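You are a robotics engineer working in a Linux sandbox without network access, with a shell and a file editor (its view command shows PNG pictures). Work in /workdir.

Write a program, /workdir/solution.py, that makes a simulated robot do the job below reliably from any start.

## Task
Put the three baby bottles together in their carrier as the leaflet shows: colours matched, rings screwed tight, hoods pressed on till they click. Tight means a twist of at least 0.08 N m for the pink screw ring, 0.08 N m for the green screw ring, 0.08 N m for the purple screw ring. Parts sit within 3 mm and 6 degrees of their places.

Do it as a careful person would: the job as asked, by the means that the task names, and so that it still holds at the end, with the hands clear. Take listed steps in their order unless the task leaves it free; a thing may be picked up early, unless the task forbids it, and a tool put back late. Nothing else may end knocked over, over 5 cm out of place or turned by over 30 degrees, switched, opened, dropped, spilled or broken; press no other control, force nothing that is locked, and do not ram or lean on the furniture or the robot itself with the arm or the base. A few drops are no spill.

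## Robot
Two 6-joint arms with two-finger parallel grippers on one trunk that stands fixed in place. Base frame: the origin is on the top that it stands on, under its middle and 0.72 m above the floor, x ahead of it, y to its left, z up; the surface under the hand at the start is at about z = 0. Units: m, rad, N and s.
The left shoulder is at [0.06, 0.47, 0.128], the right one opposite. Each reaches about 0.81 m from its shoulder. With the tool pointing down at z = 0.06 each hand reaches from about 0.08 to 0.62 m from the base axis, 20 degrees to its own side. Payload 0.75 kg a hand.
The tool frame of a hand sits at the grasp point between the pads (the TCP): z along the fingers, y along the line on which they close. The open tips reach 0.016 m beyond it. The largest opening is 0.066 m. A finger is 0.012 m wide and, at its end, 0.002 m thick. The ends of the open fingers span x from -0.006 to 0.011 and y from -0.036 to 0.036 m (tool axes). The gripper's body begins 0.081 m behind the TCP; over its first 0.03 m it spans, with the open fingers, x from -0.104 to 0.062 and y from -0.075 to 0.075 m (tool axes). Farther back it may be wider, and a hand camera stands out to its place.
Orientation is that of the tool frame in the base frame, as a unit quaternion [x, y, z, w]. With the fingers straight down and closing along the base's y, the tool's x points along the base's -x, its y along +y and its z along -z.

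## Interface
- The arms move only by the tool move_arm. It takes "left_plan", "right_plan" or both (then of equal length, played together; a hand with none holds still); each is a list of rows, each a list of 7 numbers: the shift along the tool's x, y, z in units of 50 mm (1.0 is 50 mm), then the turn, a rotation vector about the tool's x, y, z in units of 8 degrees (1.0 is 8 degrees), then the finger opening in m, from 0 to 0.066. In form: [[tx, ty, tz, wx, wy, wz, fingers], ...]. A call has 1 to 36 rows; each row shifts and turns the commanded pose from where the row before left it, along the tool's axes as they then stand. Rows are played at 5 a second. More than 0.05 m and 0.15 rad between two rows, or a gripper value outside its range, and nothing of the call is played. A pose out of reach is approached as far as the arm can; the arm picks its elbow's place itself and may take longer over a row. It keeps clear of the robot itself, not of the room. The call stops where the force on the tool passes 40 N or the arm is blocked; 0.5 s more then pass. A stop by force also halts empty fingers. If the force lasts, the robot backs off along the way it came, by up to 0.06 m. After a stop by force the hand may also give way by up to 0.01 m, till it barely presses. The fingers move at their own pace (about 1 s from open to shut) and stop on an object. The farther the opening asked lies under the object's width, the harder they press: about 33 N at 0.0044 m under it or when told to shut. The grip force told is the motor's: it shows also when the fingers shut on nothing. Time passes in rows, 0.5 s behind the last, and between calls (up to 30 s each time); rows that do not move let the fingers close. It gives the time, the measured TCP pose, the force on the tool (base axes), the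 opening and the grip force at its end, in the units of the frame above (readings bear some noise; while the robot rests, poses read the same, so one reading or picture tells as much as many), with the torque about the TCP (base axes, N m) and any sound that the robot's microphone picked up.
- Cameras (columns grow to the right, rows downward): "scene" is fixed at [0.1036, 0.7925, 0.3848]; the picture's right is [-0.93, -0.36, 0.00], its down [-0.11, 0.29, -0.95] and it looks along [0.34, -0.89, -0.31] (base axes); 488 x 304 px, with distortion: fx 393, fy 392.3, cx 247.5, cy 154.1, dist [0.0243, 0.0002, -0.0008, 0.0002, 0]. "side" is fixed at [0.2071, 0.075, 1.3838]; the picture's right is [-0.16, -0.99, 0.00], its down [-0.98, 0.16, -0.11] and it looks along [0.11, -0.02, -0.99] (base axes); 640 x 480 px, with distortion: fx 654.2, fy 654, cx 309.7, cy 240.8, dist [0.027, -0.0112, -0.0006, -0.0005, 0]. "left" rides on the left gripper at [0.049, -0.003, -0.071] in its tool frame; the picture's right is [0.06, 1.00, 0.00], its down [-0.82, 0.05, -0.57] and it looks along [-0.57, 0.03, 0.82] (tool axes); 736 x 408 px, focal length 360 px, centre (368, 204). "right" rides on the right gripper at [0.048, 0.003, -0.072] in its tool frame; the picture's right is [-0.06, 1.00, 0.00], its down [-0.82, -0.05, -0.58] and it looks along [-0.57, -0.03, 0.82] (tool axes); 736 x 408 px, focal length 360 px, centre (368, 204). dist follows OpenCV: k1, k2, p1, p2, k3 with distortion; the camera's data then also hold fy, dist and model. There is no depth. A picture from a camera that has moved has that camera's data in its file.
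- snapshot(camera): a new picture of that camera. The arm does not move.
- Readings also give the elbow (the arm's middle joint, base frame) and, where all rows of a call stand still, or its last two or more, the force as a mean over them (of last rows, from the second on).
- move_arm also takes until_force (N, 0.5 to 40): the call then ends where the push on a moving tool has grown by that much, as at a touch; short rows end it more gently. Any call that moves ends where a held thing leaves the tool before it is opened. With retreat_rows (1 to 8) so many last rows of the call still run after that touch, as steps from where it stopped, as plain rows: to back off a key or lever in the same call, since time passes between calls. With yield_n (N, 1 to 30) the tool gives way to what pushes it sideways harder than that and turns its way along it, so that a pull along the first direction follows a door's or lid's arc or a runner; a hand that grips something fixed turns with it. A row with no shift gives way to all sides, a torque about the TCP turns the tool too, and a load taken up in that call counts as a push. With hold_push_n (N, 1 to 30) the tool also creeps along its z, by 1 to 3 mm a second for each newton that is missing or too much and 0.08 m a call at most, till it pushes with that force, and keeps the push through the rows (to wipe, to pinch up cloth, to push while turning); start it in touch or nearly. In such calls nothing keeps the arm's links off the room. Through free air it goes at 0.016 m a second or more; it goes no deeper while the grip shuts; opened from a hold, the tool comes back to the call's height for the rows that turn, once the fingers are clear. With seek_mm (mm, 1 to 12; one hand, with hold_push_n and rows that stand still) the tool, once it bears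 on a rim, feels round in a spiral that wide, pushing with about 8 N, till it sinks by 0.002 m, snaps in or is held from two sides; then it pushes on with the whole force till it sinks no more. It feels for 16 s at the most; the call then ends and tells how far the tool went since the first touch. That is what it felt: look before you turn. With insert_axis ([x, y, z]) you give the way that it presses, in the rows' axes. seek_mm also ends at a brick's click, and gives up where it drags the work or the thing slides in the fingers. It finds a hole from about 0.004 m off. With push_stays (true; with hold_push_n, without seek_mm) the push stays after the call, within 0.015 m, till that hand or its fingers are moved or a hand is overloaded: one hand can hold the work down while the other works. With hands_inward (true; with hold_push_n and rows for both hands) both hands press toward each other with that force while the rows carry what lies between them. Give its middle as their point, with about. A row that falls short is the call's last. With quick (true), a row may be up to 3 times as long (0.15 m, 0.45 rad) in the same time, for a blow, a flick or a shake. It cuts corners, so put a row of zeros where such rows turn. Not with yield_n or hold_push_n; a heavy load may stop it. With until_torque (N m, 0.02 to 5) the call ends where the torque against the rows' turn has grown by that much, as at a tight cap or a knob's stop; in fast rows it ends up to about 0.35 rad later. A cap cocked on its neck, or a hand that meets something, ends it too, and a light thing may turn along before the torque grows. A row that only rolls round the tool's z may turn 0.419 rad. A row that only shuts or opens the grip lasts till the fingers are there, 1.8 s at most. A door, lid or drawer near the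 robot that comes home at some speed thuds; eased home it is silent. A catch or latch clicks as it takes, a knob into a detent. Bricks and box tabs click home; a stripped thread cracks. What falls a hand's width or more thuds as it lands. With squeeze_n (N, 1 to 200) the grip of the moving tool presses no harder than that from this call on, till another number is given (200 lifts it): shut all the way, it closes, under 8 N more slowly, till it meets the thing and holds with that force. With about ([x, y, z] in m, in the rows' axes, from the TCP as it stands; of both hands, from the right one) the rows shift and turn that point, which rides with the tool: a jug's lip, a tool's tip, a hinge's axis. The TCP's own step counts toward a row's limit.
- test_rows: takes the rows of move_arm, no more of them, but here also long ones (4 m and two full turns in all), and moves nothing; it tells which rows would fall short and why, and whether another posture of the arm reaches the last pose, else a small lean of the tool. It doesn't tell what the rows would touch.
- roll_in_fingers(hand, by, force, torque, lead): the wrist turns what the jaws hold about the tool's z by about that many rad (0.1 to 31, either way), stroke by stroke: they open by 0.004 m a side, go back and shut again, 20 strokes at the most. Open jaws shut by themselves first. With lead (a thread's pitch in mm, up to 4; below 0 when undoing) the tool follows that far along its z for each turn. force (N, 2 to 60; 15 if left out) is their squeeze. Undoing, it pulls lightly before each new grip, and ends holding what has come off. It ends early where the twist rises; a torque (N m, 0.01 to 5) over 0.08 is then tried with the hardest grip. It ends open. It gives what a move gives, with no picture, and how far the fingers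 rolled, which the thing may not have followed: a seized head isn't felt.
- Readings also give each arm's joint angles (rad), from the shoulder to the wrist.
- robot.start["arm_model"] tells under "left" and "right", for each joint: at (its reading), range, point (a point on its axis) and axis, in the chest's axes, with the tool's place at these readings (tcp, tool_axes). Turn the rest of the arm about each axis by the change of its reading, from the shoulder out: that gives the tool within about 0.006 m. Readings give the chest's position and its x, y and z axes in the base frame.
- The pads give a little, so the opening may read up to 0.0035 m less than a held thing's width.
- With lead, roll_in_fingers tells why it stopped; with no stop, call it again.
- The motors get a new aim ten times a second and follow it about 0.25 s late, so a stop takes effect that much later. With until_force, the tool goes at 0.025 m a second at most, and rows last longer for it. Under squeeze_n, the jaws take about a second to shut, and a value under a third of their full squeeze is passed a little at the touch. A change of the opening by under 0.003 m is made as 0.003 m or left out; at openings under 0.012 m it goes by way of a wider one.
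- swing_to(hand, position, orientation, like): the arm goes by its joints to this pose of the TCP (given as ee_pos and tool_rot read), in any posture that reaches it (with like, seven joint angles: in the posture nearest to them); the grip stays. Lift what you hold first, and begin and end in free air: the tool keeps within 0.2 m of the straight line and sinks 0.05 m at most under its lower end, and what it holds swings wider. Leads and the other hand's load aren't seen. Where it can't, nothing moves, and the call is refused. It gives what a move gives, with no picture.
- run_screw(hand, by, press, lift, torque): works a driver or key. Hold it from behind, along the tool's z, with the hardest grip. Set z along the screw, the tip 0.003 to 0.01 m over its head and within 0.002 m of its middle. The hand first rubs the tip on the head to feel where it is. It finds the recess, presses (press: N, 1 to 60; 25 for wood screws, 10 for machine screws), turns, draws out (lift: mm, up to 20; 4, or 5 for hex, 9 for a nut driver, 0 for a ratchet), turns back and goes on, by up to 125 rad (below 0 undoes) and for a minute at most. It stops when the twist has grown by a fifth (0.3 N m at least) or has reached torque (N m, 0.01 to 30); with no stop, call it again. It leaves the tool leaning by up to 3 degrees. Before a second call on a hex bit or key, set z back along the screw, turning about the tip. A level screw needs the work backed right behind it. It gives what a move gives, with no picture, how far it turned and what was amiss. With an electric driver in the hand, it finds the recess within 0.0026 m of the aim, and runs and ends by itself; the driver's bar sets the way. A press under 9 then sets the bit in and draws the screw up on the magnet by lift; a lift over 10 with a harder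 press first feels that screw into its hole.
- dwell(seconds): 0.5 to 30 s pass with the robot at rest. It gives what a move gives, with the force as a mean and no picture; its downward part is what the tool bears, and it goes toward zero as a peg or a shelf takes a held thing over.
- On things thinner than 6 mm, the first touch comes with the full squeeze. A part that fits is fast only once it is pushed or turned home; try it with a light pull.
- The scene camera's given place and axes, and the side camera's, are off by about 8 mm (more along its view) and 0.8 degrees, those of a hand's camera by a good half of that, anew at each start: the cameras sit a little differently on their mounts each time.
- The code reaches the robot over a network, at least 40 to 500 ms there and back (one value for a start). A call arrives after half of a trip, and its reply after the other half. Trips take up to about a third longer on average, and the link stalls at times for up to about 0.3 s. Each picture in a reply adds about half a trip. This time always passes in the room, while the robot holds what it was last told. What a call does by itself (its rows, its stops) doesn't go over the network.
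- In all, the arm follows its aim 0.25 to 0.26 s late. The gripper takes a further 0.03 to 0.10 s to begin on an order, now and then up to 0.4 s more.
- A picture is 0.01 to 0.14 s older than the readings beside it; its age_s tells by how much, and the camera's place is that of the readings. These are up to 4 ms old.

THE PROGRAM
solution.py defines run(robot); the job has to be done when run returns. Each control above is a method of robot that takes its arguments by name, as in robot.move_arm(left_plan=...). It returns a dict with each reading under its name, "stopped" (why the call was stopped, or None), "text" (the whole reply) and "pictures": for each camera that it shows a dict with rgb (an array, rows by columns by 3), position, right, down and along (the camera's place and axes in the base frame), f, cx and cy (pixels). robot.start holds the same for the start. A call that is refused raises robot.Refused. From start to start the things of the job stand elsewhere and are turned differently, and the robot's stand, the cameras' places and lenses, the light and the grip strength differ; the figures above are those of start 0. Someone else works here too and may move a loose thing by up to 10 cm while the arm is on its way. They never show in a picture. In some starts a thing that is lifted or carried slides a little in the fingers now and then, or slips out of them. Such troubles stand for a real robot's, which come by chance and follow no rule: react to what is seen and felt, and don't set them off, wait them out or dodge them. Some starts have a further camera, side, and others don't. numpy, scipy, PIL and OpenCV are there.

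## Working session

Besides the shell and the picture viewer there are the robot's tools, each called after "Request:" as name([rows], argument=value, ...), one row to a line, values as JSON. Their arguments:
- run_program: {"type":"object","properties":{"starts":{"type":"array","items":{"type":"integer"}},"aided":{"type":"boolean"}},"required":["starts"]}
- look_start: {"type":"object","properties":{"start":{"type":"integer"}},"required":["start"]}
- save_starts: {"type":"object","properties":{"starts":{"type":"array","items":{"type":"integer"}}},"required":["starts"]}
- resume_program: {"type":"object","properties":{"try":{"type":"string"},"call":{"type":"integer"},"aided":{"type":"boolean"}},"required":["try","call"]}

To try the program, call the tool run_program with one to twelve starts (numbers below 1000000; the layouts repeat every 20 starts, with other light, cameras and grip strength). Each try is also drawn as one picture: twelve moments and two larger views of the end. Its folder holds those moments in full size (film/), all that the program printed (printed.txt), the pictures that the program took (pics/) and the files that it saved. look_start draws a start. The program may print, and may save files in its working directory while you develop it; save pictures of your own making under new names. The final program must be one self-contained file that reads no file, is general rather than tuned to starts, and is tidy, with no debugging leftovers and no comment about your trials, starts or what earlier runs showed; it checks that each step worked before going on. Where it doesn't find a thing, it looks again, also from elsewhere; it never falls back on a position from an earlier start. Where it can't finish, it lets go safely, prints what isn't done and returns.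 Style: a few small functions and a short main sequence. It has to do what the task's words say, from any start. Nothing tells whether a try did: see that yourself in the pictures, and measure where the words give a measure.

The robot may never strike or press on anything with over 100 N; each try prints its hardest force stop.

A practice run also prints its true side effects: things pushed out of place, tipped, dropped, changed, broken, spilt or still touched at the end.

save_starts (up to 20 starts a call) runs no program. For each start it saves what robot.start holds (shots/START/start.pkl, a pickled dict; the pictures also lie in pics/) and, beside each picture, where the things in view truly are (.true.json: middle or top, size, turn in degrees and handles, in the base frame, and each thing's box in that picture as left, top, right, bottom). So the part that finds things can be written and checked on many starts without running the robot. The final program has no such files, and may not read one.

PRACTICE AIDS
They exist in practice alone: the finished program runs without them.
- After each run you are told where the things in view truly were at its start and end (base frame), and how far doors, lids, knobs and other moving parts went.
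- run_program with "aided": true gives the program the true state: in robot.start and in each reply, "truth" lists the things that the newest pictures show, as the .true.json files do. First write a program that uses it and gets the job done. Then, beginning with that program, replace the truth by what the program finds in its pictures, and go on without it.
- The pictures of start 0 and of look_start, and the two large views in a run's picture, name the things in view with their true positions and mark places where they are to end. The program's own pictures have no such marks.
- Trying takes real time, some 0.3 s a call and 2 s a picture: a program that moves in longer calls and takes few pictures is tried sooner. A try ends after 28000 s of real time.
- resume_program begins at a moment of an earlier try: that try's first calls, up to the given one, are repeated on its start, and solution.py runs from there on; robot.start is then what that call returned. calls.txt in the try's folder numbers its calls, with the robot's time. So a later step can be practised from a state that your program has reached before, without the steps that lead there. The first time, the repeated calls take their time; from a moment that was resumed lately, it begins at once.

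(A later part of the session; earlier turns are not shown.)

View /tmp/ev.png

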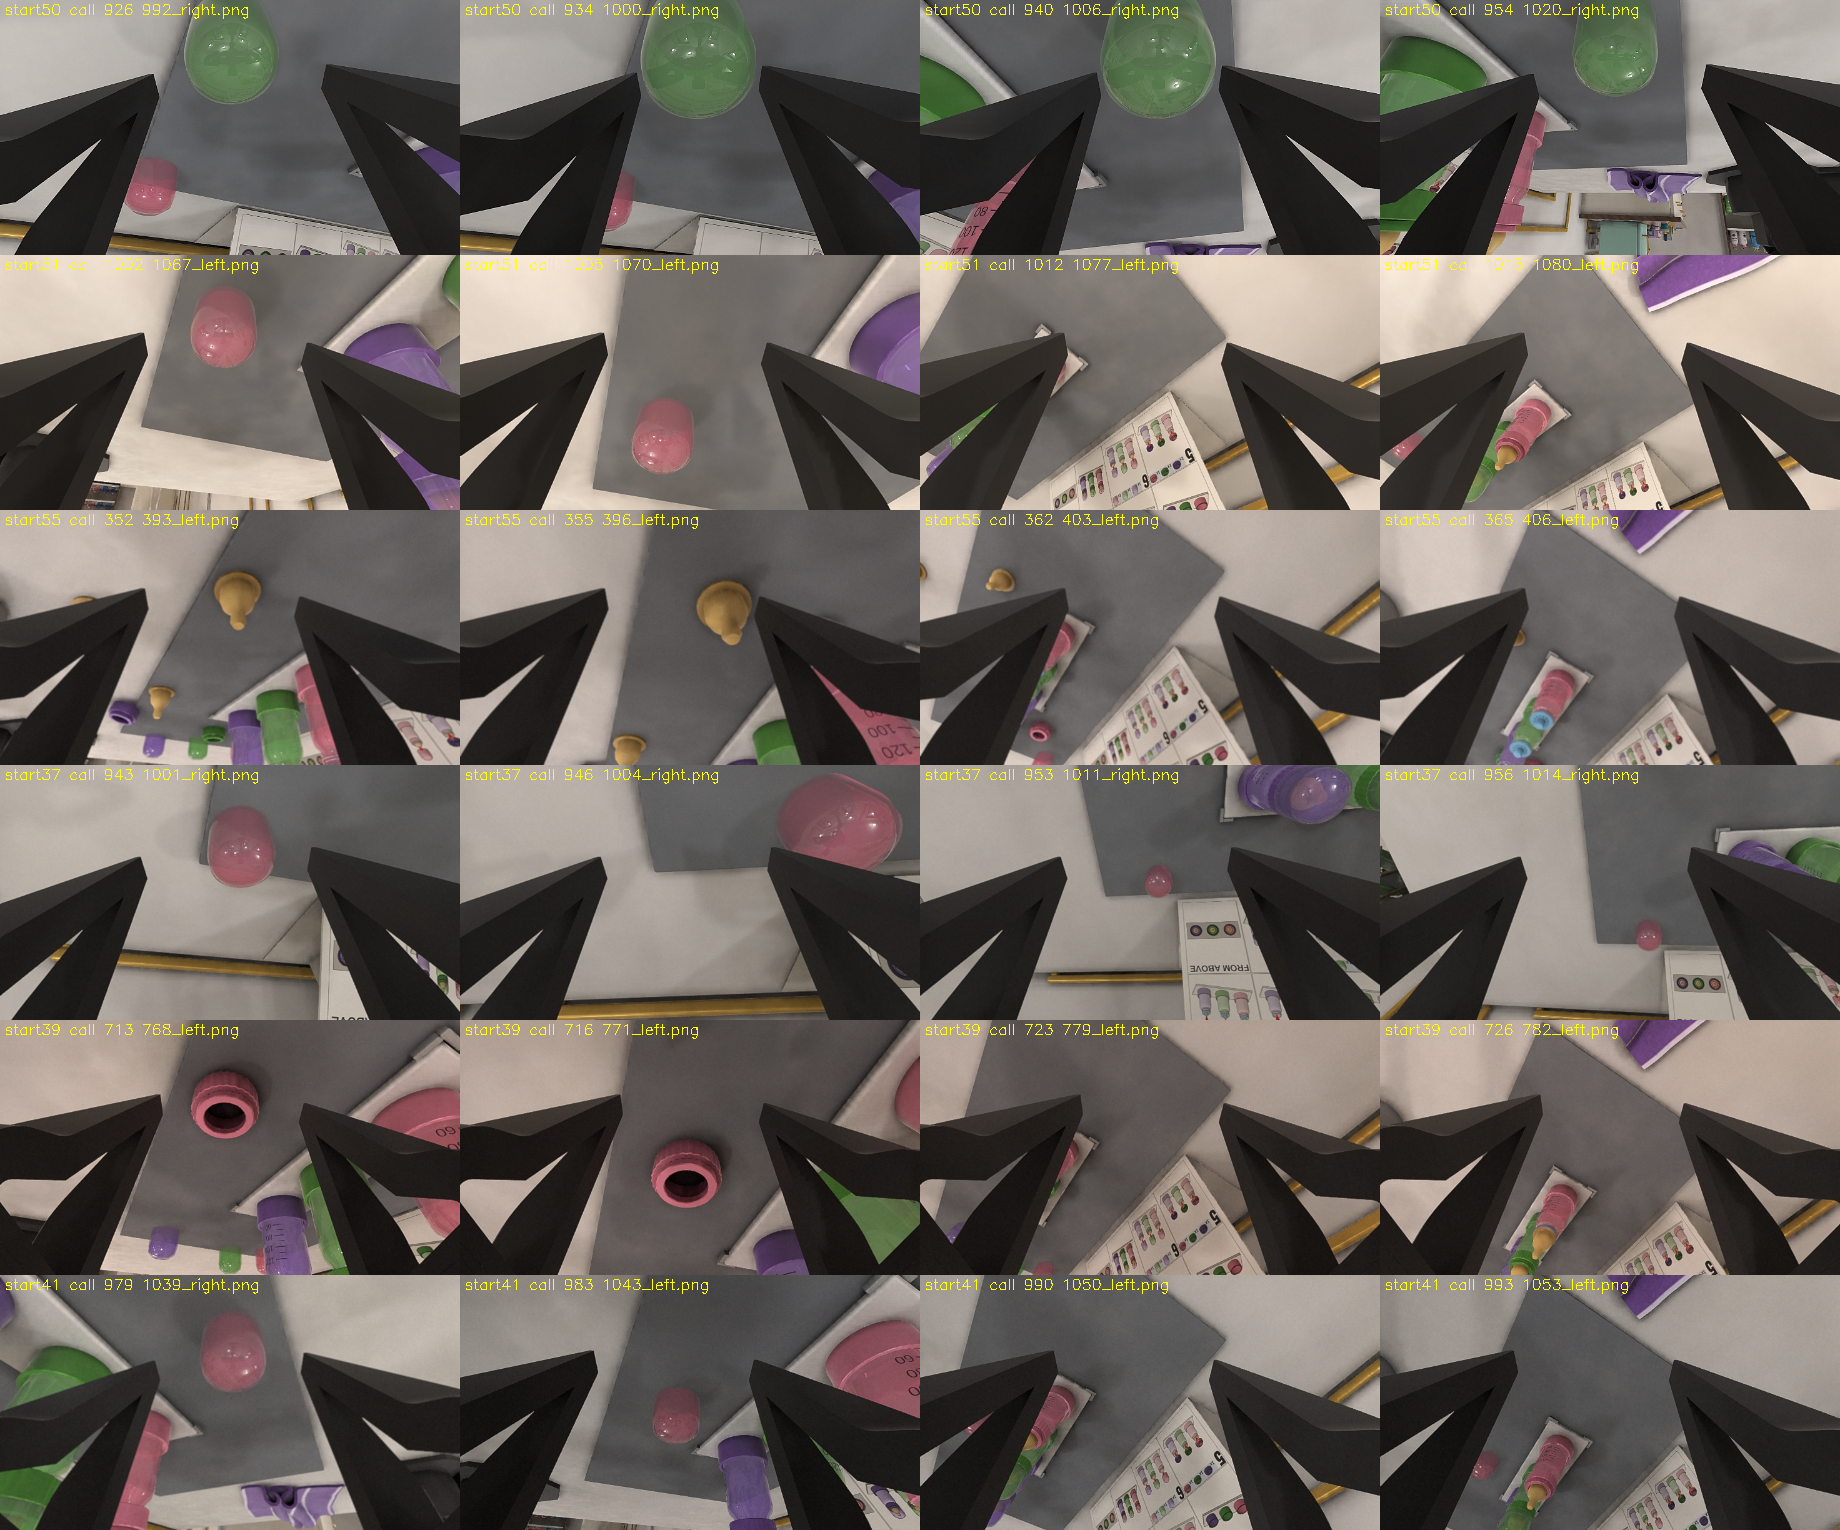

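View /workdir/runs/041_start51/film.png

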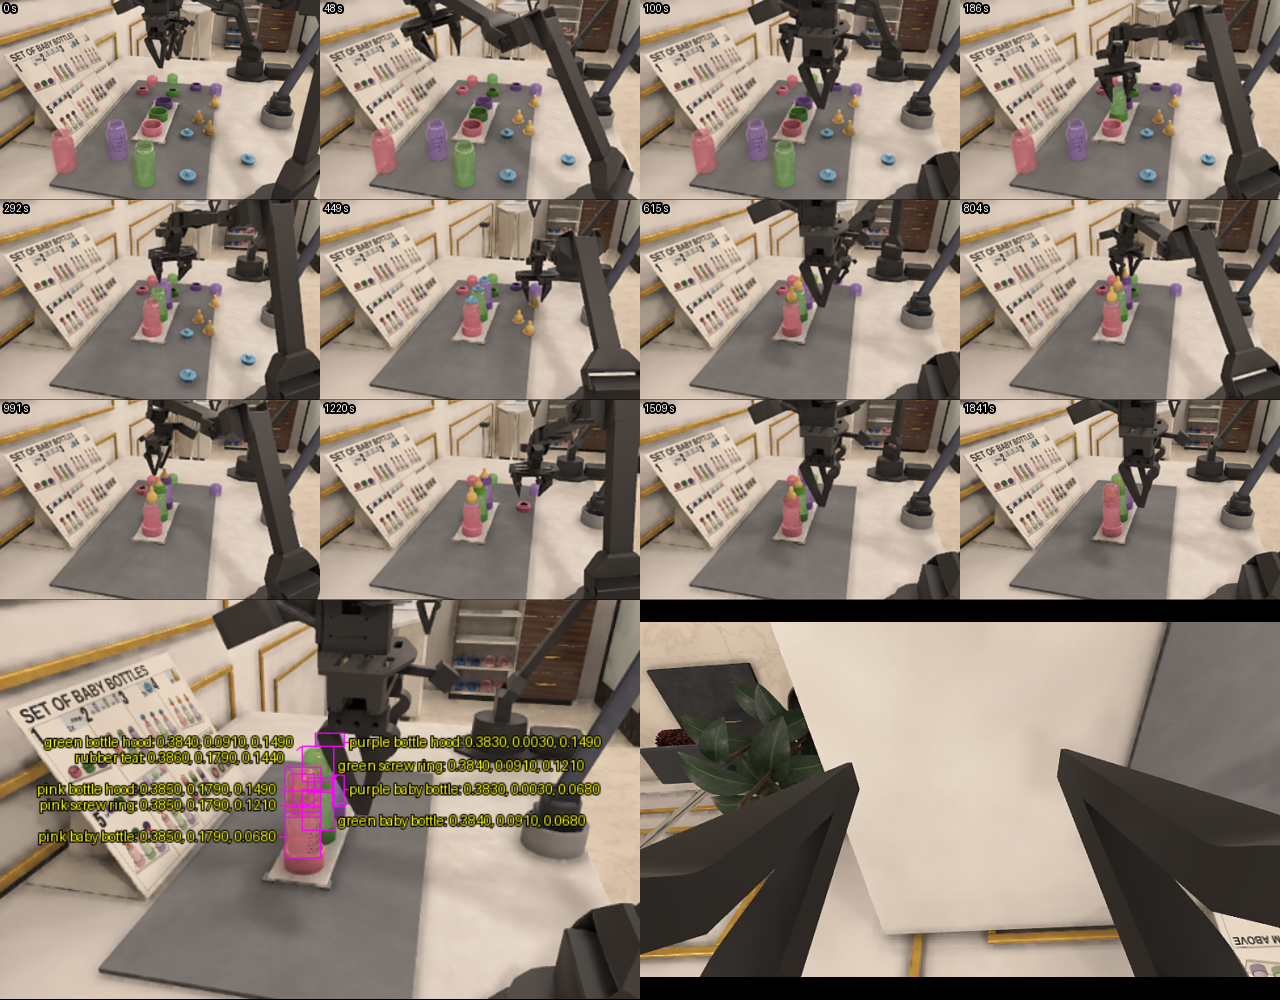

